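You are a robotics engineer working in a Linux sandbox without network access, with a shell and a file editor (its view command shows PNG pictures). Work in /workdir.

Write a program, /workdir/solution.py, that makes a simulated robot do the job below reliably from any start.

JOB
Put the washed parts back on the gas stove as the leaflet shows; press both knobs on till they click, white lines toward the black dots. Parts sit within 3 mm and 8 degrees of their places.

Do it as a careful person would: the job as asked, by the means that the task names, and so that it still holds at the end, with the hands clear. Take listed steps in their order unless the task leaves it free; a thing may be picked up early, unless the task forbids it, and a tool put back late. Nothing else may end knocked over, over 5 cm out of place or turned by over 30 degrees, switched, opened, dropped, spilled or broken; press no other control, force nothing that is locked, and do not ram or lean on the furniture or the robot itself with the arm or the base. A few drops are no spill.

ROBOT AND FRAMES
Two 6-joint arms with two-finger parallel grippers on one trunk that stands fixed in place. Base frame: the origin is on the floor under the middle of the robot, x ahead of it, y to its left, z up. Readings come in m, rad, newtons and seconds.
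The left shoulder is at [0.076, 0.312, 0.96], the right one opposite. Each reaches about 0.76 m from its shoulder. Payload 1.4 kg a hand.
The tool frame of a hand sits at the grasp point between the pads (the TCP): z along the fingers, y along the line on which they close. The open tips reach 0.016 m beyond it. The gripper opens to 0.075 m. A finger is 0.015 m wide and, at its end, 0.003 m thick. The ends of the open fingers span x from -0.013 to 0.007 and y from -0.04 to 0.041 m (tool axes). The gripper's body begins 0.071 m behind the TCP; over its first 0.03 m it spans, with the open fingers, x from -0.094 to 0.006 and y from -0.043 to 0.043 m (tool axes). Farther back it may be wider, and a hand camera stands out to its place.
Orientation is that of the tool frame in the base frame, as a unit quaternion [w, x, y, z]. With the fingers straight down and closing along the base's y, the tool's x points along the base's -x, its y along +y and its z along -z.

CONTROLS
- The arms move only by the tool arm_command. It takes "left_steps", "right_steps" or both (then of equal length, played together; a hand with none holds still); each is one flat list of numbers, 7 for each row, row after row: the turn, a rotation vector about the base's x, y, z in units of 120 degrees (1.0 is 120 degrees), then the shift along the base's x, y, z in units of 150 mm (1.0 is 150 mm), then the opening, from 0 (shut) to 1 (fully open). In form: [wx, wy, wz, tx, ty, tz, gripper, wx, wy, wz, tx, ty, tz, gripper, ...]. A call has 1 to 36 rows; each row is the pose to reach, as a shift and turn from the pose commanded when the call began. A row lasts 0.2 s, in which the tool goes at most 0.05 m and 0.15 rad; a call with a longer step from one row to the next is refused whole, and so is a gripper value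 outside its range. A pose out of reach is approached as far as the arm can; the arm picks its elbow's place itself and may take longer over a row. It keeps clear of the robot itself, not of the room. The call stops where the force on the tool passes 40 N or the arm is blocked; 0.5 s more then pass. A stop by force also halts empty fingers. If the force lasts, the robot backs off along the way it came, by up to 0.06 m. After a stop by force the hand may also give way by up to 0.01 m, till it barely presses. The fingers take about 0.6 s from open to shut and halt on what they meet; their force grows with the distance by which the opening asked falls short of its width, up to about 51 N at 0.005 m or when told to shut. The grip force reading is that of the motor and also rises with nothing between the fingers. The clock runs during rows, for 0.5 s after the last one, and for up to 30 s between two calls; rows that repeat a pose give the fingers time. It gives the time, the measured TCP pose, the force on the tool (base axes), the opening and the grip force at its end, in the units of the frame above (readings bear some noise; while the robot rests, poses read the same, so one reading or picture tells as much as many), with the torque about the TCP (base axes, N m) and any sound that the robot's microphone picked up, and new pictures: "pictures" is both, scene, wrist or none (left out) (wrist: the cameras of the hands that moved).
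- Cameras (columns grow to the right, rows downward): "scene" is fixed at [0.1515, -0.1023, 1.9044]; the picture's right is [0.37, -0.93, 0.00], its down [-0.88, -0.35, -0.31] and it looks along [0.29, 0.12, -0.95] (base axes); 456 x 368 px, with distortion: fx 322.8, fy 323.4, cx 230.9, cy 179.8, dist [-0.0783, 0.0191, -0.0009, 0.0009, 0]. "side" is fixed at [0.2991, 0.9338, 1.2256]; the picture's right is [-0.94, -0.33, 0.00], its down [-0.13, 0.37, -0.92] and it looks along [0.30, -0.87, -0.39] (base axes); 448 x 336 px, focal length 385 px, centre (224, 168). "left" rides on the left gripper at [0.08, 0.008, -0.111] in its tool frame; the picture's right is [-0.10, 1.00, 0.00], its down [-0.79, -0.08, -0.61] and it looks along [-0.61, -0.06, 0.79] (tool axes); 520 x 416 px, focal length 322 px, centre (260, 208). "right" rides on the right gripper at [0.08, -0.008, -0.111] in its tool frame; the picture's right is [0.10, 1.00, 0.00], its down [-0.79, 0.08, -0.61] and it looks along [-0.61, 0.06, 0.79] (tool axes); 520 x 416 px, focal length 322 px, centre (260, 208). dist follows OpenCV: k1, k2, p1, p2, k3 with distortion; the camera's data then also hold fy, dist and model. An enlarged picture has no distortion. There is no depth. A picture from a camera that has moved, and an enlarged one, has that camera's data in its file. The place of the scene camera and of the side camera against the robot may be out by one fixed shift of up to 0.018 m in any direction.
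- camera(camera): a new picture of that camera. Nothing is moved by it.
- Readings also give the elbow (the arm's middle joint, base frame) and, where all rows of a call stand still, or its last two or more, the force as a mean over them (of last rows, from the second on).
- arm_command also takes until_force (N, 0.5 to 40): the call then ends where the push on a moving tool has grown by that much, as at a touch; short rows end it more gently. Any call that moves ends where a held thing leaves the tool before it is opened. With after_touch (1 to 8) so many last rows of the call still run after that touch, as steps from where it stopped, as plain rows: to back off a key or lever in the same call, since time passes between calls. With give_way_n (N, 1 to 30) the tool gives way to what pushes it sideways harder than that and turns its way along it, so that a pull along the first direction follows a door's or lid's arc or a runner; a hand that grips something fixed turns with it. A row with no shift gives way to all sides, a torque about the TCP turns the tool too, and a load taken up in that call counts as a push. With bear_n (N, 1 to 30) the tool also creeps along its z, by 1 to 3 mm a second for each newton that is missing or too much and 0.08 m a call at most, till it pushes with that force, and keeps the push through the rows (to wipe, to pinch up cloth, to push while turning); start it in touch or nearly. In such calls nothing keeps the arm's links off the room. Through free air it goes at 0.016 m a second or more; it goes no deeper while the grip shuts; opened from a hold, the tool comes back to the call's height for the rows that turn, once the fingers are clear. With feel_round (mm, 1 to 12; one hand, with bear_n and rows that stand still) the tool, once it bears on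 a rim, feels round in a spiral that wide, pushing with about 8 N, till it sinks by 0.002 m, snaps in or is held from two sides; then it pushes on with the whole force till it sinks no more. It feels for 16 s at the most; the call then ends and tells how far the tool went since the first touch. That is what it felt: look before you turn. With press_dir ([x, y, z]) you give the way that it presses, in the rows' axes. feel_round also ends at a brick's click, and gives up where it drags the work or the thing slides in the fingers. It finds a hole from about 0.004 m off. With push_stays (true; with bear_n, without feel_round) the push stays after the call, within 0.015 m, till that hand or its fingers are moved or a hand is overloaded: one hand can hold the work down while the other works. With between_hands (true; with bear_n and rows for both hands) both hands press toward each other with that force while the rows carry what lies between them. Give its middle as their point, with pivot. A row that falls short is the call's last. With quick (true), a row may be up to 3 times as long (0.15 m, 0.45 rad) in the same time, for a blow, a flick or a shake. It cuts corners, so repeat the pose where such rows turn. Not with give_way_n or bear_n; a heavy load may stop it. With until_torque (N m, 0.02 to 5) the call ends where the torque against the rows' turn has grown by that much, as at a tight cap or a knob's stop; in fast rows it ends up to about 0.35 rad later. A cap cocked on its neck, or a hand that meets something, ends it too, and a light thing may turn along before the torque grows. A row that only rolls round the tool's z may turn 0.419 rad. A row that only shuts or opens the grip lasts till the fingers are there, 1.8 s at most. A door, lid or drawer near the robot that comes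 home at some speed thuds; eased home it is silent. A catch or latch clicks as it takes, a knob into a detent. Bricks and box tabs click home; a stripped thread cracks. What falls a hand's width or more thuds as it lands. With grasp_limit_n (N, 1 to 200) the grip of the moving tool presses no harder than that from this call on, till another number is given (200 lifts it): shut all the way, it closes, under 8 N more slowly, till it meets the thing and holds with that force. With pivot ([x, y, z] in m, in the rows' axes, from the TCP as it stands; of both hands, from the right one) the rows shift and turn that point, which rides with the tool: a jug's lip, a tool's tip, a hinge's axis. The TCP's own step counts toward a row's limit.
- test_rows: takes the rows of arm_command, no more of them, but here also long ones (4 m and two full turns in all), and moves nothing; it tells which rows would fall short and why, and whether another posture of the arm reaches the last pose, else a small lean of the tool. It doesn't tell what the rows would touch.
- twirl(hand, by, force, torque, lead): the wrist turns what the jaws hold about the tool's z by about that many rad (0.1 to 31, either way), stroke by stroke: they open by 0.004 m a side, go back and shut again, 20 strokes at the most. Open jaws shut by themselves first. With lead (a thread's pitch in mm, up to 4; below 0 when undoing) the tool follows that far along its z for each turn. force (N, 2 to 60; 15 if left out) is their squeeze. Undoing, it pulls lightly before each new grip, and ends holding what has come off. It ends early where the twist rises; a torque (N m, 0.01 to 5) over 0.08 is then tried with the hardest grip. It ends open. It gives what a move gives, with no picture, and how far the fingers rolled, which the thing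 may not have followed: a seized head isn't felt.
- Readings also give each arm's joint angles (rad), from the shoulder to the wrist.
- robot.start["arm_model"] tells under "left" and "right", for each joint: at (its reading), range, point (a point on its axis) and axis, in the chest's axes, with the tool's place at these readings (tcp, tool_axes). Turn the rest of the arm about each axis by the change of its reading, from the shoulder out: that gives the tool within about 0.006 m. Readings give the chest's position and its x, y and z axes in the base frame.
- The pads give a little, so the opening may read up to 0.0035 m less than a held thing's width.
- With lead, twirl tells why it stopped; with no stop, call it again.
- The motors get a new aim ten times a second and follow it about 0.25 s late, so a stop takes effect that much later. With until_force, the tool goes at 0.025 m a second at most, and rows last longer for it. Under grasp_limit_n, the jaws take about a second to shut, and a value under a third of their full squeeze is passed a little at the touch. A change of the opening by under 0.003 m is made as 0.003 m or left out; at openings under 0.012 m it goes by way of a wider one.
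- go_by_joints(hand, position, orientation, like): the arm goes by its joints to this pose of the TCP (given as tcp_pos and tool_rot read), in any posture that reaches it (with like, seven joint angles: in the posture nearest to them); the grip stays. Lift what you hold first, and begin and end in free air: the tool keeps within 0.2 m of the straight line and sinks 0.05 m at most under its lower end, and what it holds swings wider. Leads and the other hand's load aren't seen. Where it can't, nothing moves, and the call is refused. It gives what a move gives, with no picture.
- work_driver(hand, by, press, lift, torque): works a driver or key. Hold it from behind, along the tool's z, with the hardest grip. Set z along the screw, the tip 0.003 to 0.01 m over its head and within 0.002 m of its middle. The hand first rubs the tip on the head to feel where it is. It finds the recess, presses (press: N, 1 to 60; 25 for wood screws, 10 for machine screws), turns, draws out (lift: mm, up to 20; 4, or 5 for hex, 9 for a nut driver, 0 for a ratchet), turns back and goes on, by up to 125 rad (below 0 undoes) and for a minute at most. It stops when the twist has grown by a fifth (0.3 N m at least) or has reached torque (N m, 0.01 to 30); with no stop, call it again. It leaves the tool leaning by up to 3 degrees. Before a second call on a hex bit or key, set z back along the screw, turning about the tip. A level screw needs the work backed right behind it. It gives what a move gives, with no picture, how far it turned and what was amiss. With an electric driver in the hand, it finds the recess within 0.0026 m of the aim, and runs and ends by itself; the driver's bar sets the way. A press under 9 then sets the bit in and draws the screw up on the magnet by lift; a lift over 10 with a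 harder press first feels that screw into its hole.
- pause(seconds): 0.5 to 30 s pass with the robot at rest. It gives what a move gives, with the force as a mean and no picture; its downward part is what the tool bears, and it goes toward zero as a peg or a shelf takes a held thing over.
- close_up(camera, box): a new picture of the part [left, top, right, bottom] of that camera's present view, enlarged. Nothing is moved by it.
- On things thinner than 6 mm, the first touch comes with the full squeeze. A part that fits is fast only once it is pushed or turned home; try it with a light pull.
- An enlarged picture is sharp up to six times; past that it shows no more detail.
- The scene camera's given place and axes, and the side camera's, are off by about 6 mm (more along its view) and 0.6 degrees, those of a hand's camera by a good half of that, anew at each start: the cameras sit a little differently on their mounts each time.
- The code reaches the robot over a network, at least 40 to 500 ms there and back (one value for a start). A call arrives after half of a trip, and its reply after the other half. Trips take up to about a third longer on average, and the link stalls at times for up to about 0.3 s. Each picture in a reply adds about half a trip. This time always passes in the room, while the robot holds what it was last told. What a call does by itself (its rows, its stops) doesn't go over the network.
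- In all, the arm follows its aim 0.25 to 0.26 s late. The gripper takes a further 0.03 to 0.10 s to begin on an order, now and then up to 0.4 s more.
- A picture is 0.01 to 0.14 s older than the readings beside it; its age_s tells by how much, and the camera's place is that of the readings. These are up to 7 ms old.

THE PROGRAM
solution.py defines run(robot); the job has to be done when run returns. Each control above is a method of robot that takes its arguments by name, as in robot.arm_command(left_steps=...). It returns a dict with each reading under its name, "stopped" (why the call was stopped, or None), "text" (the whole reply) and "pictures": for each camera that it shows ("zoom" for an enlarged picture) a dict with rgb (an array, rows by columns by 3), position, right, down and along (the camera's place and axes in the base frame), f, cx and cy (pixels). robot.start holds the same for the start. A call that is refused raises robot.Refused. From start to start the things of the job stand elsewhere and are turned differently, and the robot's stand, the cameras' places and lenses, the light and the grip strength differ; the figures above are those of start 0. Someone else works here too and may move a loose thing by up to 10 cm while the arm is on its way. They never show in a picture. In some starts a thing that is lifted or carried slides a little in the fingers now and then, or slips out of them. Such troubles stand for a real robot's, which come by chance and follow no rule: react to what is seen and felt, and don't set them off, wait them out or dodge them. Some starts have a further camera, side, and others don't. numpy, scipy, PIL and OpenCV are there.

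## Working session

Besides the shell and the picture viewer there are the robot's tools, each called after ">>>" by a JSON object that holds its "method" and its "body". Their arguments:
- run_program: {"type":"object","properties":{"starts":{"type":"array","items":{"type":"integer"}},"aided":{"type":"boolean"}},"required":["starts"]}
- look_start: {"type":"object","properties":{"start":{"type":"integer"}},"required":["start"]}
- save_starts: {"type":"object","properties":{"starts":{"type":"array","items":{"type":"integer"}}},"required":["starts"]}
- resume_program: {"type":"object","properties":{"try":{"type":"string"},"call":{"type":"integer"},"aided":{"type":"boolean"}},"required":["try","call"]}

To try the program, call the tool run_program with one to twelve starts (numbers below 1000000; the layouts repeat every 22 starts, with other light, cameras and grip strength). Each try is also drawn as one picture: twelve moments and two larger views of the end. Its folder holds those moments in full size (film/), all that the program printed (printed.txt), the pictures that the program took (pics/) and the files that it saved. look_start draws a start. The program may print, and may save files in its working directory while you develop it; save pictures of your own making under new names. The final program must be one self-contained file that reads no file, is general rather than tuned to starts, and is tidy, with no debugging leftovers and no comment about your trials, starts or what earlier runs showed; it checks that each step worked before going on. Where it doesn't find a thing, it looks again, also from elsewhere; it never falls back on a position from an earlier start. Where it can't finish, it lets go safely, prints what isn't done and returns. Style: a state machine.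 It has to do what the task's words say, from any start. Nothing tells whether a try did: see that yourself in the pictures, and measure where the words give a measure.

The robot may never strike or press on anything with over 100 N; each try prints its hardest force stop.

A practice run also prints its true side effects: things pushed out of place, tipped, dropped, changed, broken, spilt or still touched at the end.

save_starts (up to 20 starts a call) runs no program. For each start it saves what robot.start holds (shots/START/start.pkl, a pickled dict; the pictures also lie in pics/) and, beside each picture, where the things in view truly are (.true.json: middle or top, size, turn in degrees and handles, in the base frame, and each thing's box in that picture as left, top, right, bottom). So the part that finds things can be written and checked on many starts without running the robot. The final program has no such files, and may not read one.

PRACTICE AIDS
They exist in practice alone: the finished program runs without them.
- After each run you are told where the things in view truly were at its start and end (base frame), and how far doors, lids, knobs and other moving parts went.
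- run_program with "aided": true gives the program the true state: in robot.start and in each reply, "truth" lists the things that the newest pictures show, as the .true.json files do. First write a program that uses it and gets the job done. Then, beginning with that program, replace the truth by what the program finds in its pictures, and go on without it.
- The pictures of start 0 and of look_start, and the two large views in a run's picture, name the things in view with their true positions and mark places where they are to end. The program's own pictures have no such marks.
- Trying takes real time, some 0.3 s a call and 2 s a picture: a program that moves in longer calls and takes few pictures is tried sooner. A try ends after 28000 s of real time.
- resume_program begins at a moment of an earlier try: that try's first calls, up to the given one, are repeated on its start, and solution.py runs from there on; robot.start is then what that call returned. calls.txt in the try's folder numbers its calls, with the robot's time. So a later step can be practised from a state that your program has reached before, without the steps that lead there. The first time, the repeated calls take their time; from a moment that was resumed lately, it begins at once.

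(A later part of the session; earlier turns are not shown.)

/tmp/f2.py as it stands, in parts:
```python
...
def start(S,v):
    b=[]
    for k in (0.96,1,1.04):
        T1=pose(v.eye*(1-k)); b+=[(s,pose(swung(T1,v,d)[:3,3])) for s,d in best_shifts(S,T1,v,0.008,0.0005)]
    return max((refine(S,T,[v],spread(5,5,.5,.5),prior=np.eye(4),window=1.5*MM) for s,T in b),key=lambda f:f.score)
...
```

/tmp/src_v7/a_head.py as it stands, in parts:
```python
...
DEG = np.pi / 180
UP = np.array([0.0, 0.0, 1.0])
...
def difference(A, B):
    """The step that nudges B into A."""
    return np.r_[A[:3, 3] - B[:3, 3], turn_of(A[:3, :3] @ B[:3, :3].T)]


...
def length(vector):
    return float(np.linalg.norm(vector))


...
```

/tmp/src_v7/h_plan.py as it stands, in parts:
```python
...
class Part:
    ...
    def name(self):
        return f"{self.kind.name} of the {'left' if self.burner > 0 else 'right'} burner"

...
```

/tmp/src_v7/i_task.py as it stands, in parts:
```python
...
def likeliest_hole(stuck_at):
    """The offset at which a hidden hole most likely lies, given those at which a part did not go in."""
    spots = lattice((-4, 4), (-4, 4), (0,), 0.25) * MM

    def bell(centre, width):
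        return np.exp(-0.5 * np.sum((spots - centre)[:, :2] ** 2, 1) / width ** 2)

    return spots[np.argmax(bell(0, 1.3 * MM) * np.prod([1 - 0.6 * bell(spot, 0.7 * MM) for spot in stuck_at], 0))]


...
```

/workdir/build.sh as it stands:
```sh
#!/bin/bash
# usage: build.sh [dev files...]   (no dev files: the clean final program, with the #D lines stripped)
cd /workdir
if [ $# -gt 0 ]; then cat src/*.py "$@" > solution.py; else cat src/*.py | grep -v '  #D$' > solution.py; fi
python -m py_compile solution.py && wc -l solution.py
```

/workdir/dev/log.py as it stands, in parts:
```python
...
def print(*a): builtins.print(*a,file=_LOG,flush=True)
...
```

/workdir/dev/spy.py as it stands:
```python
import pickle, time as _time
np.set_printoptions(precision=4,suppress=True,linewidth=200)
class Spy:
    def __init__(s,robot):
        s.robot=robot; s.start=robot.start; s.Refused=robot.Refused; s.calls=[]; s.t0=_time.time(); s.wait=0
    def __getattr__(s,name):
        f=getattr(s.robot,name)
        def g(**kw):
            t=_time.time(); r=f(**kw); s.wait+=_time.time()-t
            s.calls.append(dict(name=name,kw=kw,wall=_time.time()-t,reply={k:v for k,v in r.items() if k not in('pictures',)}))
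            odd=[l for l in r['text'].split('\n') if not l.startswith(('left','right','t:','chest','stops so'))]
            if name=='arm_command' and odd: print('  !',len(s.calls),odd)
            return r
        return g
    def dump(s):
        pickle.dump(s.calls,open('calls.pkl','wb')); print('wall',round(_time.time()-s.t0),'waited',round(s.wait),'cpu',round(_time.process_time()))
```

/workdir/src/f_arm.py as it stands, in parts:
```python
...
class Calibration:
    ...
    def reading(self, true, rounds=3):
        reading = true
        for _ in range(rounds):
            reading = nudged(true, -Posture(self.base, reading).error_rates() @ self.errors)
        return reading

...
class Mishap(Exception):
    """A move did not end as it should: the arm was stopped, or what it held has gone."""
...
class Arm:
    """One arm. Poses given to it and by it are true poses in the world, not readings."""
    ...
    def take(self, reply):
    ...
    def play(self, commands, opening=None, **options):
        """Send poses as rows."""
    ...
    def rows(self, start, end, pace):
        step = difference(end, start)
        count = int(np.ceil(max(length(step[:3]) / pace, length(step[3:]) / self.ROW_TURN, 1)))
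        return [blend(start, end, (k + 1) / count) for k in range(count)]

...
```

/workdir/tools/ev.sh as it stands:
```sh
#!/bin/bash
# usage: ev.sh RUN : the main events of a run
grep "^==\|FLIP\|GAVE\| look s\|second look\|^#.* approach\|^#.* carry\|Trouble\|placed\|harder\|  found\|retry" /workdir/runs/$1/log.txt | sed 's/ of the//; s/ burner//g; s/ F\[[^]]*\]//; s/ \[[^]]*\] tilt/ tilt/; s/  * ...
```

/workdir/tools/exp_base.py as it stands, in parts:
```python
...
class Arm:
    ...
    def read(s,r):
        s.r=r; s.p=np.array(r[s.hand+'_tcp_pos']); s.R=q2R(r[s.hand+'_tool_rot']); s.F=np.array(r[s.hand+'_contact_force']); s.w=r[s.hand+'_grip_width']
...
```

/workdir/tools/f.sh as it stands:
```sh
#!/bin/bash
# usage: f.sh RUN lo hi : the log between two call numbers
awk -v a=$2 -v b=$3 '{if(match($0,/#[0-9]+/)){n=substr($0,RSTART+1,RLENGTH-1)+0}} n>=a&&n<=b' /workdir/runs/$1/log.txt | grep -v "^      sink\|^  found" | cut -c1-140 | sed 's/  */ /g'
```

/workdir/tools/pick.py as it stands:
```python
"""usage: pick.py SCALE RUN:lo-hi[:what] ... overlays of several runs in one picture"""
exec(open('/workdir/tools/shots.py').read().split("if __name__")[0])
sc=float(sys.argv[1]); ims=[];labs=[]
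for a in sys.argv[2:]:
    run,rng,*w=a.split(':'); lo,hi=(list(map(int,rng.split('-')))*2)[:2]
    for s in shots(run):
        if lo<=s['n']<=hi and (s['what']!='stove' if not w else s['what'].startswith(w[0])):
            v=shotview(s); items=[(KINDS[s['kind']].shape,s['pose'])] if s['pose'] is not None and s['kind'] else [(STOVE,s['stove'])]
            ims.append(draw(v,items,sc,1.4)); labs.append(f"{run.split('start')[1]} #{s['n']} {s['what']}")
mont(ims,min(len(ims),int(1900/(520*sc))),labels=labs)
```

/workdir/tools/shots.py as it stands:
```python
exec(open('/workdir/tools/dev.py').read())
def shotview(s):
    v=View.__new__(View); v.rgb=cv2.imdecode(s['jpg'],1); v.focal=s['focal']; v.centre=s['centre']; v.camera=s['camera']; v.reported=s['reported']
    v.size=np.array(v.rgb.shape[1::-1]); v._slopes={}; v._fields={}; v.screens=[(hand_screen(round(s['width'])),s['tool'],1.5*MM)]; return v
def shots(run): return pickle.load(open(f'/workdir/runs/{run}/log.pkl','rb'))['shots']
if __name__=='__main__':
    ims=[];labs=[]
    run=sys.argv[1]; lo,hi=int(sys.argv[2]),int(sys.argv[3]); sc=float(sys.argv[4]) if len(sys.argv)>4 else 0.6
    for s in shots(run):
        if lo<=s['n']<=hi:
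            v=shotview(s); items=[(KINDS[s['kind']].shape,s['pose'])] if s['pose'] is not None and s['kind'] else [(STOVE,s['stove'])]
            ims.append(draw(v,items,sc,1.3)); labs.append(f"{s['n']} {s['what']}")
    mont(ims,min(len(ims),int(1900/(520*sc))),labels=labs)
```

```bash
cd /workdir && cp -r src /tmp/src_v7b && ./build.sh && cp solution.py backup/v7b_clean.py; n=$(grep -n "== gas knob of the left" runs/023_start53/log.txt | head -1 | cut -d: -f1); sed -n "$n,\$p" runs/023_start53/log.txt | grep -v "^      sink" | cut -c1-130 | sed 's/  */ /g' | head -120
```

```text
2073 solution.py
== gas knob of the left burner left t1045
#541 look
 #544 look s0.68 m104 [0.8 -0.7 -1.5 -2.1 -5.0 -2.1] tilt0
 #544 drop -0.1
#544 plan
#544 approach g0 lean25 w74.8 F[-6 2 -1] c3.3 tw30
 #547 approach s0.77 m105 [1.2 1.5 0.4 -0.1 -0.0 -0.1] tilt0
#547 take
 take [ 1.3 0. 1.2 -0.2 -0.1 0.2] lag [ 0.6 0. -0.8] F [-5. 1. -1.]
 #556 in hand s0.77 m74 [0.3 -1.8 -0.1 -0.2 0.1 30.1] tilt1
#556 carry g0 lean25 w10.1 F[3 -1 -2] 
#557 align g0 lean25 w10.1 F[-1 2 -2] seat
 #559 in hand s0.82 m82 [-1.2 -0.6 0.8 -0.2 -0.6 0.2] tilt1
 #560 stove z4 s0.57 m160 [-1.4 -1.2 0.1 0.2 0.1 -0.0]
 seen [-1. 1.4 27.5 -0.1 -0.9 0.7] lag [ 0.8 -0.6 -0. ] F [-1. 1. -1.]
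#567 align g0 lean25 w10.1 F[-7 5 -1] seat
 #569 in hand s0.81 m82 [0.3 0.0 0.3 -0.2 -0.1 0.2] tilt0
 #570 stove z6 s0.58 m147 [0.8 1.4 -0.7 0.1 0.0 0.2]
 seen [-1. -0.3 17.5 -0. 0.1 -0.1] lag [-0.1 0.2 -1.6] F [-4. 2. -1.]
#570 insert
 down [-0. 0.4 13.7 -0.1 0. 0.1] lag [-0.1 -0.2 -3.3] F [ 7. -5. 4.]
 down [-0. 0.5 12.7 -0.3 -0.2 0.1] lag [-0.1 -0.4 -7.9] F [ 4. -3. 11.]
#572 confirm
 #574 in hand s0.82 m84 [-0.3 -0.2 -0.1 -0.0 -0.1 -0.0] tilt0
 #574 gap 12.6 [-0.4 0.3 12.5 -0.2 -0.2 0.1]
#574 retry
#575 align g0 lean24 w10.1 F[-2 2 -2] seat
 #577 in hand s0.81 m80 [0.3 0.3 0.1 0.1 0.4 0.0] tilt0
 #578 stove z2 s0.55 m138 [0.3 0.0 0.1 0.2 -0.0 0.0]
 seen [-0.2 0.8 24.2 0.1 -0.2 0.5] lag [ 0. 0. -0.1] F [-2. 2. -1.]
#585 align g0 lean25 w10.1 F[4 -3 1] seat
 #587 in hand s0.82 m81 [0.1 0.0 -0.4 -0.1 0.1 0.1] tilt0
 #588 stove z2 s0.55 m126 [-0.0 -0.1 -0.3 -0.1 -0.1 -0.1]
 seen [-0.6 -0.1 15.7 0.1 0.3 0.2] lag [-0. -1.1 -0.8] F [ 3. -3. 1.]
#589 align g0 lean25 w10.1 F[-6 4 -1] seat
 #591 in hand s0.81 m81 [-0.2 -0.1 0.4 0.0 -0.4 -0.0] tilt0
 #592 stove z3 s0.56 m139 [0.2 0.3 -0.3 0.1 0.0 0.1]
 seen [-0.1 -1.2 17.3 -0.2 -0.2 -0.1] lag [-0.4 -1.2 -2.1] F [-5. 4. -0.]
#592 insert
 down [ 0.1 -1.5 13.3 -0.2 -0.3 -0.1] lag [-0.6 -0.8 -3.6] F [ 4. -4. 7.]
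 down [-0.1 -1.5 12.5 -0.3 -0.5 -0.1] lag [-0.4 -0.8 -8.3] F [ 4. -3. 11.]
#594 confirm
 #596 in hand s0.80 m81 [0.1 -0.0 -0.6 0.0 0.5 -0.0] tilt0
 #596 gap 12.0 [0.3 -1.6 11.9 -0.3 -0.0 -0.1]
#596 retry
#597 align g0 lean25 w9.9 F[-1 1 -2] seat
 #599 in hand s0.82 m82 [-0.5 -0.3 0.6 0.0 -0.0 0.1] tilt0
 #600 stove z12 s0.56 m147 [-0.7 -1.3 0.8 0.1 -0.1 -0.0]
 seen [ 0. -0.1 22.8 0.2 -0.4 0.4] lag [ 0.4 -0.5 1.5] F [ 1. -0. -2.]
#604 align g0 lean25 w9.9 F[4 -3 1] seat
 #606 in hand s0.80 m79 [0.6 0.2 -0.4 -0.0 0.1 -0.1] tilt0
 #607 stove z3 s0.54 m126 [0.0 0.4 -0.7 0.1 0.0 0.1]
 seen [-0.9 -0.5 16.6 -0.2 0.1 -0.2] lag [ 0.5 -0.8 -1.3] F [-3. 2. -1.]
#607 insert
 down [-1.1 -1.1 13. 0.1 0.1 -0.3] lag [ 0.6 0. -3.1] F [-2. 2. 2.]
 down [-0.9 -0.5 12. 0.1 -0. -0.2] lag [ 0.4 -0.6 -7.6] F [ 4. -4. 10.]
#609 confirm
 #611 in hand s0.83 m84 [0.1 0.1 0.3 0.2 -0.3 0.1] tilt0
 #611 gap 12.3 [-0.8 -0.4 12.1 0.3 -0.4 -0.1]
#611 retry
#612 align g0 lean25 w9.9 F[-0 -0 -3] seat
 #614 in hand s0.83 m83 [-0.6 0.1 0.2 0.1 -0.1 -0.1] tilt1
 #615 stove z5 s0.56 m140 [0.0 -0.5 0.9 -0.0 -0.2 -0.1]
 seen [-2.1 -0.1 22.2 0.8 -0.6 0.2] lag [ 0.5 -0.2 1.7] F [ 1. -0. -3.]
#619 align g0 lean25 w9.9 F[-10 6 -1] seat
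 #621 in hand s0.79 m80 [0.1 -0.2 -0.1 -0.2 -0.0 0.1] tilt0
 #622 stove z24 s0.53 m121 [1.4 2.2 -1.1 0.1 0.1 0.3]
 seen [ 0.9 -1.2 16.9 -0.2 0.2 -0.2] lag [-0.7 0.1 -2. ] F [-5. 4. 0.]
#622 insert
 down [ 0.3 -0.8 13.2 -0.2 0.2 -0.1] lag [ 0.2 0.6 -3.8] F [-2. 0. 4.]
 down [ 0.3 -0.6 12.2 -0.3 0.1 -0.2] lag [ 0.2 0.4 -8.3] F [ 5. -4. 10.]
#624 confirm
 #626 in hand s0.81 m82 [-0.1 0.0 0.2 -0.0 0.2 -0.1] tilt0
 #626 gap 12.5 [0.2 -0.6 12.4 -0.2 0.1 -0.2]
#626 retry
#627 align g0 lean25 w9.9 F[-3 2 -3] seat
 #629 in hand s0.82 m82 [0.1 0.4 -0.1 0.0 -0.2 -0.0] tilt0
 #630 stove z4 s0.56 m141 [-0.8 -0.8 0.3 0.1 -0.1 -0.1]
 seen [ 0.4 -0. 24. 0.1 -0.2 0.3] lag [ 0.5 0.4 -0.2] F [-2. 1. -2.]
#633 align g0 lean24 w9.9 F[2 -1 -1] seat
 #635 in hand s0.82 m82 [0.1 -0.3 -0.2 -0.0 0.2 -0.0] tilt0
 #636 stove z4 s0.52 m113 [0.1 -0.2 0.2 -0.2 -0.1 -0.1]
 seen [-1.3 0.5 15.8 0.1 0.1 0.2] lag [ 0.4 -1. 0.8] F [ 4. -2. -1.]
#636 insert
 down [-1.1 1. 13.7 -0.1 -0.2 0.1] lag [ 0.3 -1.3 -2.7] F [ 6. -5. 4.]
 down [-1.5 1.1 11.9 -0.2 -0.4 0. ] lag [ 0.7 -1.4 -6.4] F [ 2. -2. 10.]
#638 confirm
 #640 in hand s0.81 m81 [0.4 0.2 -0.2 0.0 0.2 -0.1] tilt0
 #640 gap 12.0 [-0.9 1.2 11.9 -0.2 -0.2 -0.0]
#640 retry
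#641 align g0 lean25 w9.9 F[0 2 -2] seat
 #643 in hand s0.81 m79 [-0.5 -0.2 0.3 0.1 0.1 0.1] tilt1
 #644 stove z11 s0.55 m142 [-0.9 -1.3 0.5 0.1 0.0 0.0]
 seen [-1.5 2.2 22.9 0.3 -0.4 0.5] lag [0.7 0. 1.1] F [ 2. 2. -2.]
#651 align g0 lean25 w9.9 F[-9 6 -1] seat
 #653 in hand s0.81 m81 [0.1 -0.1 0.1 -0.1 -0.5 -0.1] tilt1
 #654 stove z8 s0.57 m140 [1.1 1.7 -0.6 0.1 -0.0 0.1]
 seen [ 0.9 -1.1 20.1 -0.2 -0.6 0. ] lag [-0.2 0.2 -2.6] F [ 1. -0. 1.]
#655 align g0 lean25 w9.9 F[-3 2 1] seat
 #657 in hand s0.81 m80 [-0.1 0.1 -0.1 0.0 0.1 0.1] tilt0
 #658 stove z17 s0.60 m159 [0.7 1.2 -0.9 -0.0 0.1 0.1]
 seen [ 1. -0.2 17.7 -0.2 -0.3 0. ] lag [-0.1 0.3 -2.2] F [-4. 2. 1.]
#658 insert
 down [ 1.4 0.6 13.1 0. 0.1 0.2] lag [-0.1 0.2 -3. ] F [ 2. -1. 3.]
 down [ 1.3 0.8 12.2 0. 0. 0.2] lag [-0. 0. -7.6] F [ 4. -4. 11.]
 down [ 1.1 0.8 10.6 -0.2 -0.2 0.1] lag [ 0.3 0. -11.6] F [ 1. -3. 16.]
#661 confirm
 #663 in hand s0.82 m83 [0.1 0.4 -0.0 0.0 -0.0 -0.0] tilt0
 #663 gap 10.5 [1.1 1.1 10.4 -0.2 -0.1 0.1]
#663 retry
#664 align g0 lean25 w9.9 F[0 0 -2] seat
 #666 in hand s0.81 m79 [0.1 -0.1 -0.2 0.2 0.3 0.1] tilt0
 #667 stove z11 s0.51 m116 [-0.0 -0.7 1.4 0.1 -0.2 0.0]
 seen [ 0.7 1.4 22.1 0.1 -0. 0.8] lag [0.7 0.4 0.9] F [ 1. -1. -3.]
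#673 align g0 lean25 w9.9 F[-0 0 2] seat
 #675 in hand s0.80 m79 [0.2 -0.3 0.2 -0.3 -0.2 -0.1] tilt0
 #676 stove z6 s0.56 m137 [-0.7 -0.3 -1.1 0.0 0.1 -0.0]
 seen [ 0.8 1.4 17.8 -0.2 -0.3 -0.2] lag [-0.9 -0.9 -2.5] F [-0. 0. 1.]
#676 insert
 down [-0.6 1.4 13.7 -0.1 0. -0.1] lag [-0.4 -0.5 -3.9] F [-5. 4. 3.]
```

```bash
cd /workdir && tools/f.sh 023_start53 676 735 | grep -v "in hand\|stove z" | head -60; cat tools/ins.py | head -40
```

```text
 seen [ 0.8 1.4 17.8 -0.2 -0.3 -0.2] lag [-0.9 -0.9 -2.5] F [-0. 0. 1.]
#676 insert
 down [-0.6 1.4 13.7 -0.1 0. -0.1] lag [-0.4 -0.5 -3.9] F [-5. 4. 3.]
 down [-0.6 1.1 12.3 -0. 0. 0. ] lag [-0.4 -0.2 -8. ] F [-2. 1. 9.]
 down [-0.4 2. 11. -0. -0.1 0. ] lag [ -0.6 -1.1 -12.2] F [ 1. -2. 16.]
#679 confirm
 #681 gap 11.1 [-0.6 1.9 11.0 0.1 -0.1 0.1]
#681 retry
#682 carry g0 lean25 w10.1 F[-1 1 -4] 
#683 align g0 lean25 w10.1 F[2 -1 2] rest
 seen [ 1.7 -2.5 15.9 0.4 -0.1 0.7] lag [ 0.1 0.7 -2.3] F [ 1. -1. 2.]
#689 insert
 down [ 1.2 -1.1 -0.1 0. 0.2 -0. ] lag [ 0.7 0.5 -4. ] F [ 0. -0. 6.]
#690 release
#693 choose
== gas knob of the left burner left t1252
#693 look
 #696 look s0.69 m103 [-0.9 0.0 -0.4 -1.3 -0.7 -0.1] tilt1
 #696 drop -0.0
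#696 plan
#696 approach g0 lean30 w75.0 F[-6 1 0] c0.1 tw0
 #699 approach s0.80 m108 [0.6 -1.0 0.7 -0.5 -0.5 -0.6] tilt0
#699 take
 take [ 0.3 -0.4 -0.2 0. 0.2 -0.1] lag [ 0.4 0.5 -2.4] F [ 0. -0. 2.]
#709 carry g0 lean30 w10.3 F[-1 -0 -2] 
#710 align g0 lean30 w9.9 F[-7 5 -1] seat
 seen [-0.6 -3.2 26.5 0.4 -2. 1.3] lag [ 0.2 2. -2.6] F [-6. 5. 0.]
#715 align g0 lean29 w9.9 F[-6 5 -2] seat
 seen [ 0.3 -0.1 17.9 -0.2 0.7 0. ] lag [ 0.5 1. -2.5] F [-6. 3. -1.]
#718 insert
 down [ 0.5 0.2 10.3 -0.2 0.1 0. ] lag [-0.1 0.8 -0.5] F [ 4. -4. 0.]
 down [ 0.4 0.1 7. -0.2 0.1 0. ] lag [ 0.1 1. -2.7] F [-1. 1. -0.]
 down [ 0.1 0.4 2.1 -0.3 -0. 0. ] lag [ 0.4 0.7 -3.3] F [ 2. -2. 2.]
 down [ 0.5 0.1 0.4 -0.3 -0. 0. ] lag [ 0. 1. -5.3] F [-1. 1. 4.]
#722 confirm
 #724 gap 0.3 [1.2 -0.7 0.3 -0.2 0.0 -0.3]
#724 press
 press [ 1.4 -0.3 -0.4 -0.2 -0.2 -0.3] lag [-0.4 0.8 -7.5] F [ 3. -3. 9.]
 press [ 1.6 0. -0.9 -0.1 -0.4 -0.4] lag [ -0.6 0.5 -10. ] F [ 1. -2. 12.]
 press [ 1.5 0.2 -2.2 -0.1 -0.4 -0.5] lag [ -0.4 0.4 -11.7] F [-8. 5. 14.]
 press [ 1.5 0.6 -3. 0.1 -0.4 -0.4] lag [ -0.4 0. -13.9] F [-3. -0. 19.]
 ! 729 ['heard: snap']
 press [ 1.2 0.5 -4.4 0.2 -0.4 -0.4] lag [ -0.1 0.1 -15.5] F [-4. 1. 23.]
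#729 release
#732 check
 #735 placed s0.75 m98 [1.1 -0.1 -0.7 0.1 -0.1 -0.6] tilt0
#735 choose
== gas knob of the right burner right t1321
"""usage: ins.py RUNPREFIX [kind]: every insertion at a seat"""
import sys,glob,re,numpy as np
rows=[]
for d in sorted(glob.glob(f'/workdir/runs/{sys.argv[1]}_start*'),key=lambda s:int(s.split('start')[-1])):
    st=d.split('start')[-1]; k=0
    L=open(d+'/log.txt').read().split('\n')
    for i,l in enumerate(L):
        if l.startswith('=='): w=l.split(); part=' '.join(w[1:w.index('of')]); arm=w[-2]; k=0
        if ' align ' in l: lean=int(re.search(r'lean(\d+)',l)[1]); where=l.split()[-1]; g=l.split()[2]
        if l.endswith(' insert') and where=='seat':
            steps=[]; j=i+1
            vec=lambda s: np.array(re.search(r'\[(.*?)\]',s)[1].split(),float)
            seen=vec(L[i-1]) if 'seen' in L[i-1] else None
            while L[j].startswith('  '):
                if L[j].startswith('      '): steps.append((L[j].split()[0][0],vec(L[j])))
                j+=1
            rest=' '.join(L[j:j+22]); nxt=[x.split()[1] for x in L[j:j+22] if re.match(r'#\d+ \w+',x)]
            ok='retry' not in nxt[:3] or nxt[1]=='release'; gap=re.search(r'gap (\S+)',rest)
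            rows.append((part,st,arm,k,lean,g,ok,steps,gap and gap[1],nxt[:3],L[i].split()[0])); k+=1
import collections
S=collections.defaultdict(lambda:[0,0,0])
for r in rows:
    s=S[r[0],min(r[3],3)]; s[0]+=1; s[1]+=r[6]; s[2]+=r[6] and any(a=='w' for a,_ in r[7])
for k in sorted(S): print(k,'tries %d ok %d (by wiggle %d)'%tuple(S[k]))
if len(sys.argv)>2:
    for r in rows:
        if sys.argv[2] in r[0] and (len(sys.argv)<4 or not r[6] or any(a=='w' for a,_ in r[7])): print(r[0][:1],r[1],r[10],r[2][0],r[3],r[4],r[5],'OK ' if r[6] else 'BAD',' '.join(f"{a}({v[0]:.1f},{v[1]:.1f},{v[2]:.1f})" for a,v in r[7]),'gap',r[8],r[9][1])
```

```bash
cd /workdir && tools/f.sh 023_start53 709 735 | grep "in hand\|stove z"; rm -f view/m.png; python tools/pick.py 0.9 023_start53:569-570: 023_start53:574 023_start53:622:stove 023_start53:717-718: 023_start53:724 023_start53:735:
```

```text
 #709 in hand s0.77 m72 [1.6 1.2 1.3 -0.7 0.4 -0.3] tilt1
 #712 in hand s0.75 m72 [0.3 -0.2 -3.3 0.5 -1.6 0.9] tilt2
 #713 stove z2 s0.62 m194 [0.1 1.4 -0.6 0.1 0.1 0.2]
 #717 in hand s0.77 m74 [0.5 0.4 -0.3 0.1 0.3 -0.0] tilt1
 #718 stove z6 s0.57 m150 [0.8 0.8 -0.7 0.1 -0.0 0.1]
 #724 in hand s0.72 m66 [0.4 -0.6 -0.0 0.1 0.1 -0.4] tilt0
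 #735 stove z10 s0.54 m134 [-1.3 -2.2 1.1 0.0 -0.1 -0.1]
```

View /workdir/view/m.png

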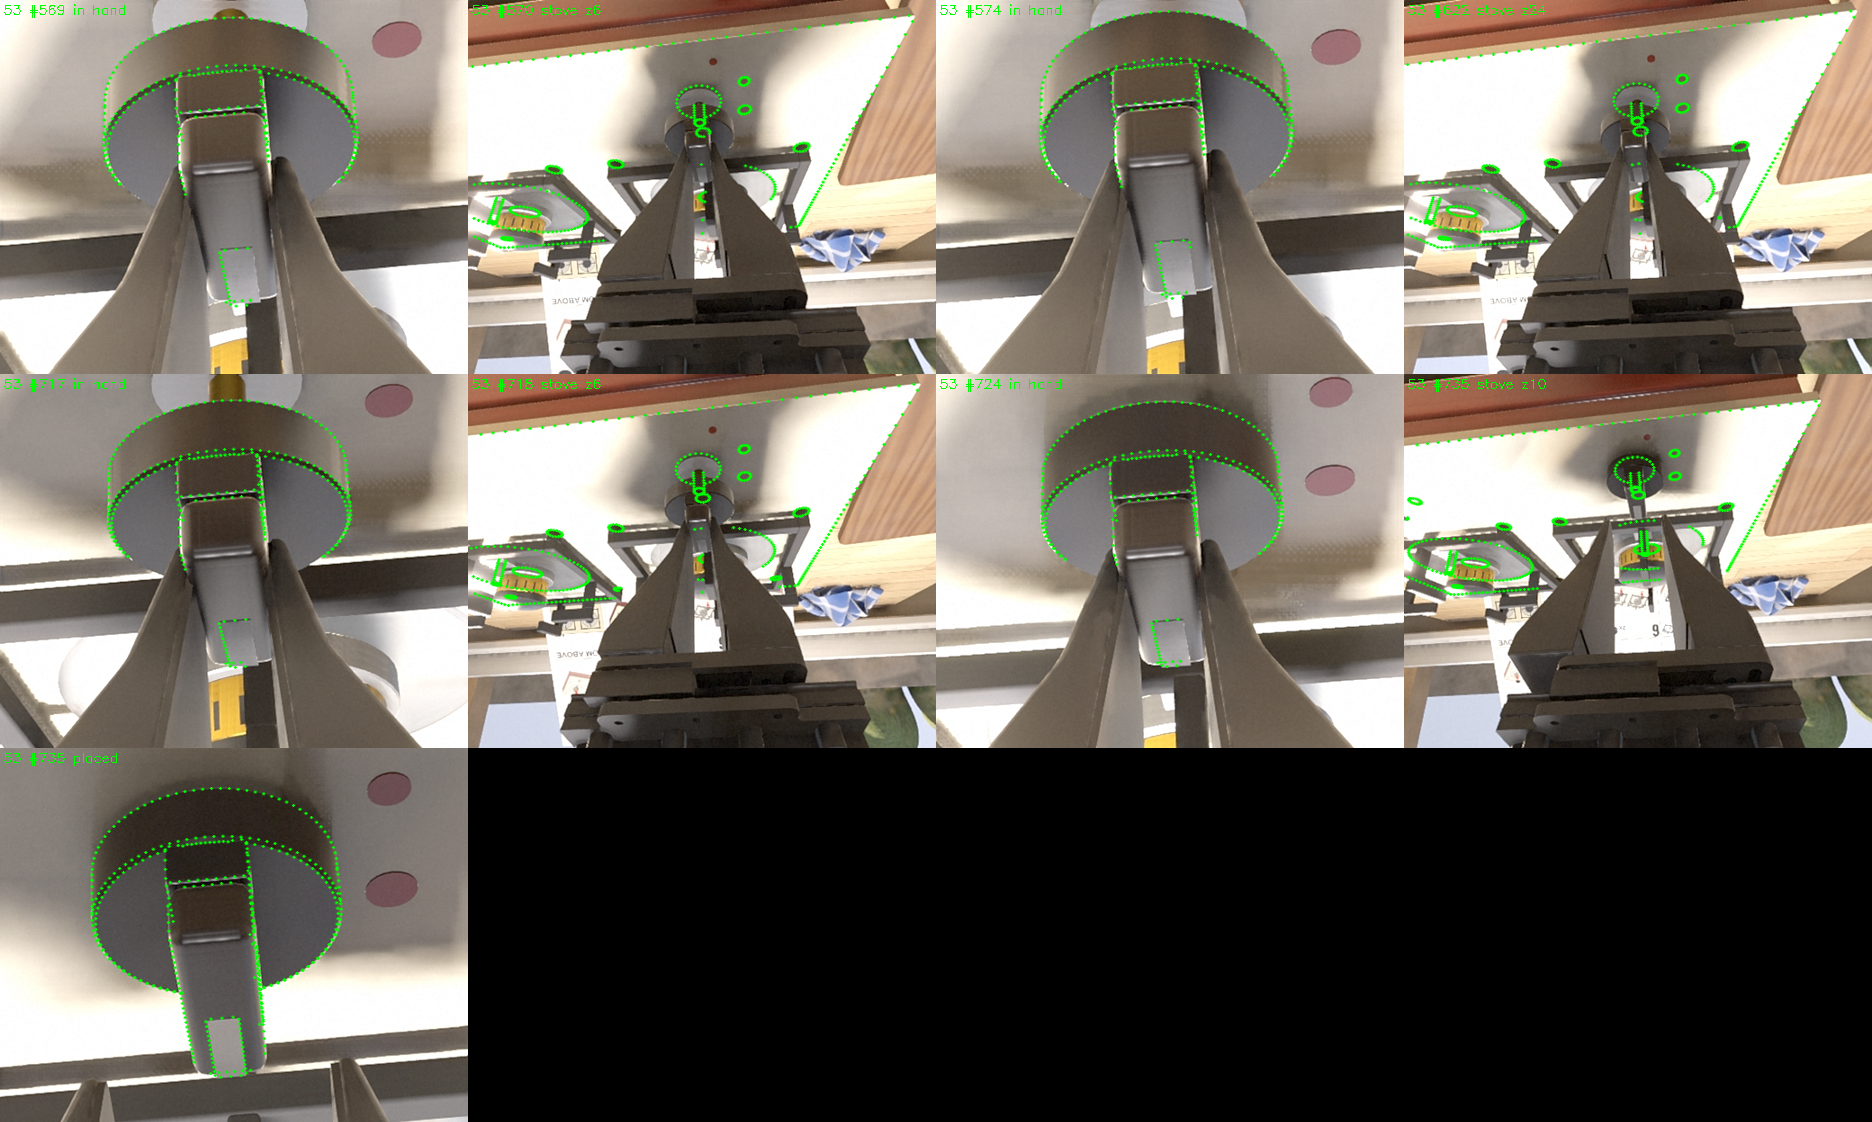

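```bash
cd /workdir && cat > /tmp/q3.py <<'EOF'
import re,glob,numpy as np
np.set_printoptions(precision=2,suppress=True)
vec=lambda s: np.array(re.search(r'\[(.*?)\]',s)[1].split(),float)
R={}
for f in sorted(glob.glob('runs/01[67]*/log.txt')+glob.glob('runs/02[023]*/log.txt')):
    gap=None;first=None
    for l in open(f):
        if l.startswith('=='): w=l.split(); name=' '.join(w[1:w.index('of')]); arm=w[-2]; gap=None
        if ' gap ' in l: gap=vec(l)
        if ' placed s' in l and gap is not None and abs(vec(l)[2])<2.5: R.setdefault((name,arm),[]).append(np.r_[gap[:3],vec(l)[:3]])
for k in sorted(R):
    v=np.array(R[k]); print(k,len(v),'gap',np.median(v[:,:3],0),v[:,:3].std(0),'placed',np.median(v[:,3:],0),v[:,3:].std(0))
EOF
python /tmp/q3.py; for r in 016 017 020 023; do python tools/ins.py $r; done | awk -F'tries' '{split($2,a," "); t[$1]+=a[1]; o[$1]+=a[3]} END{for(k in t) print k,t[k],o[k]}' | sort
```

```text
('gas knob', 'left') 47 gap [ 0.5 -0.3  0.2] [0.75 0.65 0.37] placed [ 0.7 -0.2 -0.3] [0.65 0.3  0.43]
('gas knob', 'right') 53 gap [-0.1  0.1  0.3] [0.56 0.65 0.43] placed [-0.1  0.1 -0.2] [0.51 0.25 0.6 ]
('large burner body', 'left') 48 gap [ 0.6  0.  -0.5] [0.57 0.67 1.44] placed [ 0.95 -0.3  -0.3 ] [0.44 0.38 0.15]
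('large burner body', 'right') 2 gap [ 1.05  0.7  -0.45] [0.45 0.2  0.15] placed [ 1.35  0.65 -0.3 ] [0.25 0.15 0.  ]
('large burner cap', 'left') 23 gap [-1.6  0.8  0.6] [1.09 0.99 1.12] placed [ 0.5 -0.7  0.1] [1.17 0.52 0.2 ]
('large burner cap', 'right') 24 gap [-1.   -0.95  0.55] [1.05 0.82 1.12] placed [0.2 0.4 0.3] [1.25 0.82 0.56]
('large burner crown', 'left') 5 gap [-0.1  0.  -0.7] [0.35 0.24 0.47] placed [ 0.5  0.1 -0.6] [0.61 0.36 0.19]
('large burner crown', 'right') 45 gap [ 0.1  0.3 -0.6] [0.78 0.65 1.33] placed [ 0.5  0.5 -0.3] [0.93 0.54 0.19]
('pan support', 'left') 47 gap [ 0.5  0.2 -0.3] [0.68 0.6  0.45] placed [0.8 0.1 0.1] [1.32 0.67 0.21]
('pan support', 'right') 47 gap [0.7 0.1 0.1] [0.58 0.76 0.42] placed [ 1.3  0.  -0.1] [0.74 0.55 0.14]
('small burner body', 'right') 50 gap [ 0.6 -0.2 -0.7] [0.57 0.72 0.67] placed [ 1.1  0.  -0.4] [0.51 0.33 0.14]
('small burner cap', 'right') 50 gap [-1.75 -0.5   0.3 ] [1.24 0.89 0.59] placed [-0.95  0.05  0.4 ] [1.4  0.82 0.29]
('small burner crown', 'left') 2 gap [-0.1  -0.2  -0.15] [0.2  0.2  0.45] placed [ 0.55 -0.25 -0.3 ] [0.15 0.25 0.1 ]
('small burner crown', 'right') 48 gap [ 0.6   0.05 -0.75] [0.71 0.7  0.51] placed [ 0.55  0.3  -0.4 ] [0.74 0.55 0.24]
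('gas knob', 0)  97 74
('gas knob', 1)  23 18
('gas knob', 2)  5 1
('gas knob', 3)  9 2
('large burner body', 0)  47 44
('large burner body', 1)  3 2
('large burner body', 2)  1 1
('large burner cap', 0)  48 42
('large burner cap', 1)  6 3
('large burner cap', 2)  3 1
('large burner cap', 3)  6 1
('large burner crown', 0)  47 46
('large burner crown', 1)  1 1
('pan support', 0)  94 94
('small burner body', 0)  47 41
('small burner body', 1)  6 6
('small burner cap', 0)  48 48
('small burner crown', 0)  47 47
```

```bash
cd /workdir && cat > /tmp/q4.py <<'EOF'
import re,glob,numpy as np,cv2
vec=lambda s: np.array(re.search(r'\[(.*?)\]',s)[1].split(),float)
R={}
for f in sorted(glob.glob('runs/01[67]*/log.txt')+glob.glob('runs/02[023]*/log.txt')):
    L=open(f).read().split('\n')
    for i,l in enumerate(L):
        if l.startswith('=='): w=l.split(); name=' '.join(w[1:w.index('of')]); arm=w[-2]; side=w[w.index('of')+2]
        if ' align ' in l: where=l.split()[-1]
        if l.endswith(' insert') and where=='seat' and ('knob' in name or 'body' in name):
            st=[];j=i+1
            while L[j].startswith('      down'): st.append(vec(L[j])); j+=1
            if not st: continue
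            e=13 if 'knob' in name else 21
            at=next((s for s in st if s[2]<e+1),st[-1])
            R.setdefault((name.split()[-1],arm),[]).append((at[0],at[1],st[-1][2]<e-6))
im=np.full((500,2000,3),255,np.uint8)
for n,k in enumerate(sorted(R)):
    v=np.array(R[k]); ok=v[:,2]>0
    print(k,len(v),ok.mean().round(2),'ok mean',v[ok,:2].mean(0).round(2),'bad mean',v[~ok,:2].mean(0).round(2))
    c=(250+500*n,250); cv2.circle(im,c,80,(0,0,0)); cv2.circle(im,c,160,(0,0,0)); cv2.putText(im,str(k),(c[0]-100,20),0,0.6,(0,0,0))
    for x,y,o in v: cv2.circle(im,(int(c[0]-80*y),int(c[1]-80*x)),5,(0,160,0) if o else (0,0,255),-1)
cv2.imwrite('view/m.png',im)
EOF
rm -f view/m.png; python /tmp/q4.py
```

```text
('body', 'left') 53 0.92 ok mean [-0.11  0.  ] bad mean [ 0.42 -0.35]
('body', 'right') 58 0.93 ok mean [ 0.03 -0.03] bad mean [-0.52  0.7 ]
('knob', 'left') 72 0.65 ok mean [0.03 0.01] bad mean [-0.39 -0.06]
('knob', 'right') 75 0.72 ok mean [-0.01  0.09] bad mean [ 0.   -0.05]
```

View /workdir/view/m.png

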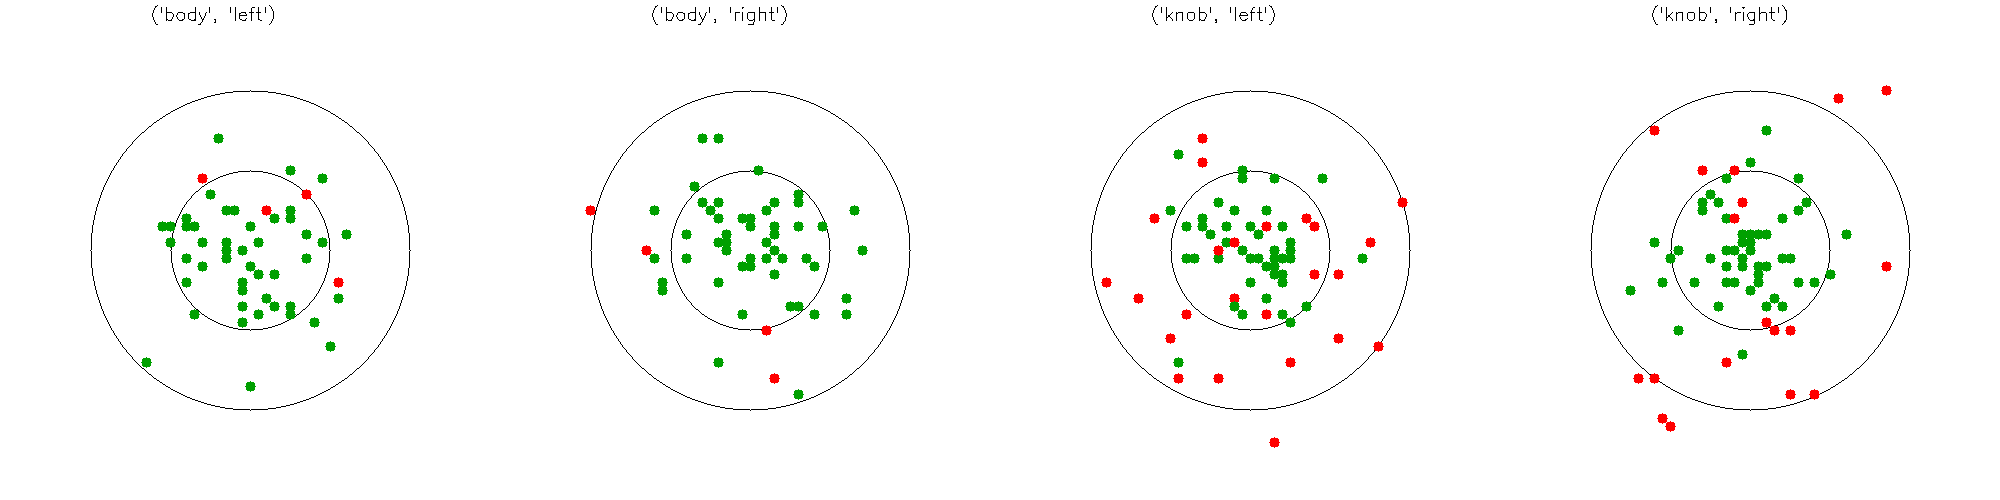

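```bash
cd /workdir && sed -i 's/bell(0, 1.3 \* MM) \* np.prod(\[1 - 0.6 \* bell/bell(0, 1.0 * MM) * np.prod([1 - 0.3 * bell/' src/i_task.py && grep -n "bell(0" src/i_task.py; tools/ev.sh 023_start53 120 | grep -v "found" | sed -n 5,32p; tools/ev.sh 023_start53 120 | grep "found small body";  tools/ev.sh 023_start53 120 | grep -A22 "== pan support right" | grep -v "found gas"| head -24
```

```text
15:    return spots[np.argmax(bell(0, 1.0 * MM) * np.prod([1 - 0.3 * bell(spot, 0.7 * MM) for spot in stuck_at], 0))]
 #84 placed s0.52 m95 tilt0
== small body right right t180
 #88 look s0.71 m194 tilt1
#88 approach g0 lean40 w75.0 c0.5 tw0
#98 carry g0 lean41 w24.0 
Trouble with the right arm: stopped in row 10 (right hand): the held thing left the tool; the commanded pose is now the 
== small body right right t218
 #114 look s0.58 m91 tilt173
#114 approach g3 lean135 w74.8 c20.3 tw0
#125 carry g3 lean135 w24.6 
== small body right right t307
 #140 look s0.46 m48 tilt58
== small body right left t327
 #156 look s0.63 m125 tilt58
#156 approach g0 lean45 w75.0 c3.4 tw0
#169 carry g0 lean45 w23.3 
== small body right right t428
 #188 look s0.63 m141 tilt0
#188 approach g0 lean35 w75.0 c0.3 tw0
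#198 carry g0 lean35 w23.5 
 #222 placed s0.71 m152 tilt0
== large crown left right t493
 #225 look s0.75 m160 tilt0
#225 approach g1 lean45 w74.6 c1.3 tw0
#236 carry g1 lean46 w55.9 
 #271 placed s0.88 m124 tilt0
== small crown right left t575
 #275 look s0.81 m154 tilt22
 found small body right s0.73 m161 c160 t2 [ -71. -280. -37.]
 found small body right s0.72 m168 c166 t11 [-107. -216. -47.]
 found small body right s0.66 m134 c124 t60 [-129. 24. 21.]
== pan support right right t916
 #474 look s0.65 m538 tilt5
#474 approach g0 lean60 w75.0 c1.3 tw0
#486 carry g0 lean60 w5.7 
Trouble with the right arm: stopped in row 5 (right hand): the held thing left the tool; the commanded pose is now the m
 found pan support right s0.65 m513 c513 t1 [ 67. -328. -59.]
== pan support right right t952
 #502 look s0.64 m574 tilt0
#502 approach g0 lean35 w75.0 c0.3 tw0
#514 carry g0 lean35 w5.7 
 #540 placed s0.67 m516 tilt0
== gas knob left left t1045
 #544 look s0.68 m104 tilt0
#544 approach g0 lean25 w74.8 c3.3 tw30
#556 carry g0 lean25 w10.1 
#574 retry
#596 retry
#611 retry
#626 retry
#640 retry
#663 retry
#681 retry
#682 carry g0 lean25 w10.1 
== gas knob left left t1252
```

```bash
cd /workdir && cat > dev/drop.py <<'EOF'

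_Base=Dev
_play=Arm.play
def _dropping_play(self,commands,opening=None,**options):
    share=getattr(self,'drop_at',None)
    if share is None: return _play(self,commands,opening,**options)
    self.drop_at=None; k=int(np.clip(share*len(commands),1,min(len(commands)-1,30))); cmds=commands[:k+2]; rows=[]
    if any(length(difference(c,self.command)[3:])>2 for c in cmds): return _play(self,commands,opening,**options)
    for j,c in enumerate(cmds):
        step=difference(c,self.command); rows.append([*step[3:]/(120*DEG),*step[:3]/0.15,0 if j<k else min((self.width+12)/75,1)])
    self.swaying=True; self.take(self.robot.arm_command(**{f'{self.name}_steps':np.ravel(rows).tolist()})); self.command=self.reading
    print(f'DROP at row {k} of {len(commands)}',self.reading[:3,3].round(3))
    if self.width>30 or True: self.opening=self.width; self.play([self.command]*2)
    self.opening=0; self.width=0.0
    raise Mishap(self,'practice drop')
Arm.play=_dropping_play
class Dev(_Base):
    """practice only: lets go of some parts in mid-carry, to exercise the recovery"""
    MOST_MISHAPS=30
    dropped=None
    def carry(s):
        if s.dropped is None: s.dropped=[]; s.rng=np.random.default_rng(int(abs(s.robot.start['left_tcp_pos'][0])*1e5))
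        k=s.table.parts.index(s.part)
        if k not in s.dropped:
            s.dropped.append(k)
            if s.rng.random()<0.55: s.arm.drop_at=s.rng.uniform(0.1,0.95)
        return _Base.carry(s)
    def choose(s):
        for p in s.table.parts:
            if not p.seated and p.tries>=s.MOST_TRIES-2: print('GAVE UP',p.name); builtins.print('GAVE UP',p.name); return s.finish
        return _Base.choose(s)
EOF
./build.sh dev/spy.py dev/log.py dev/drop.py
```

```text
2226 solution.py
```

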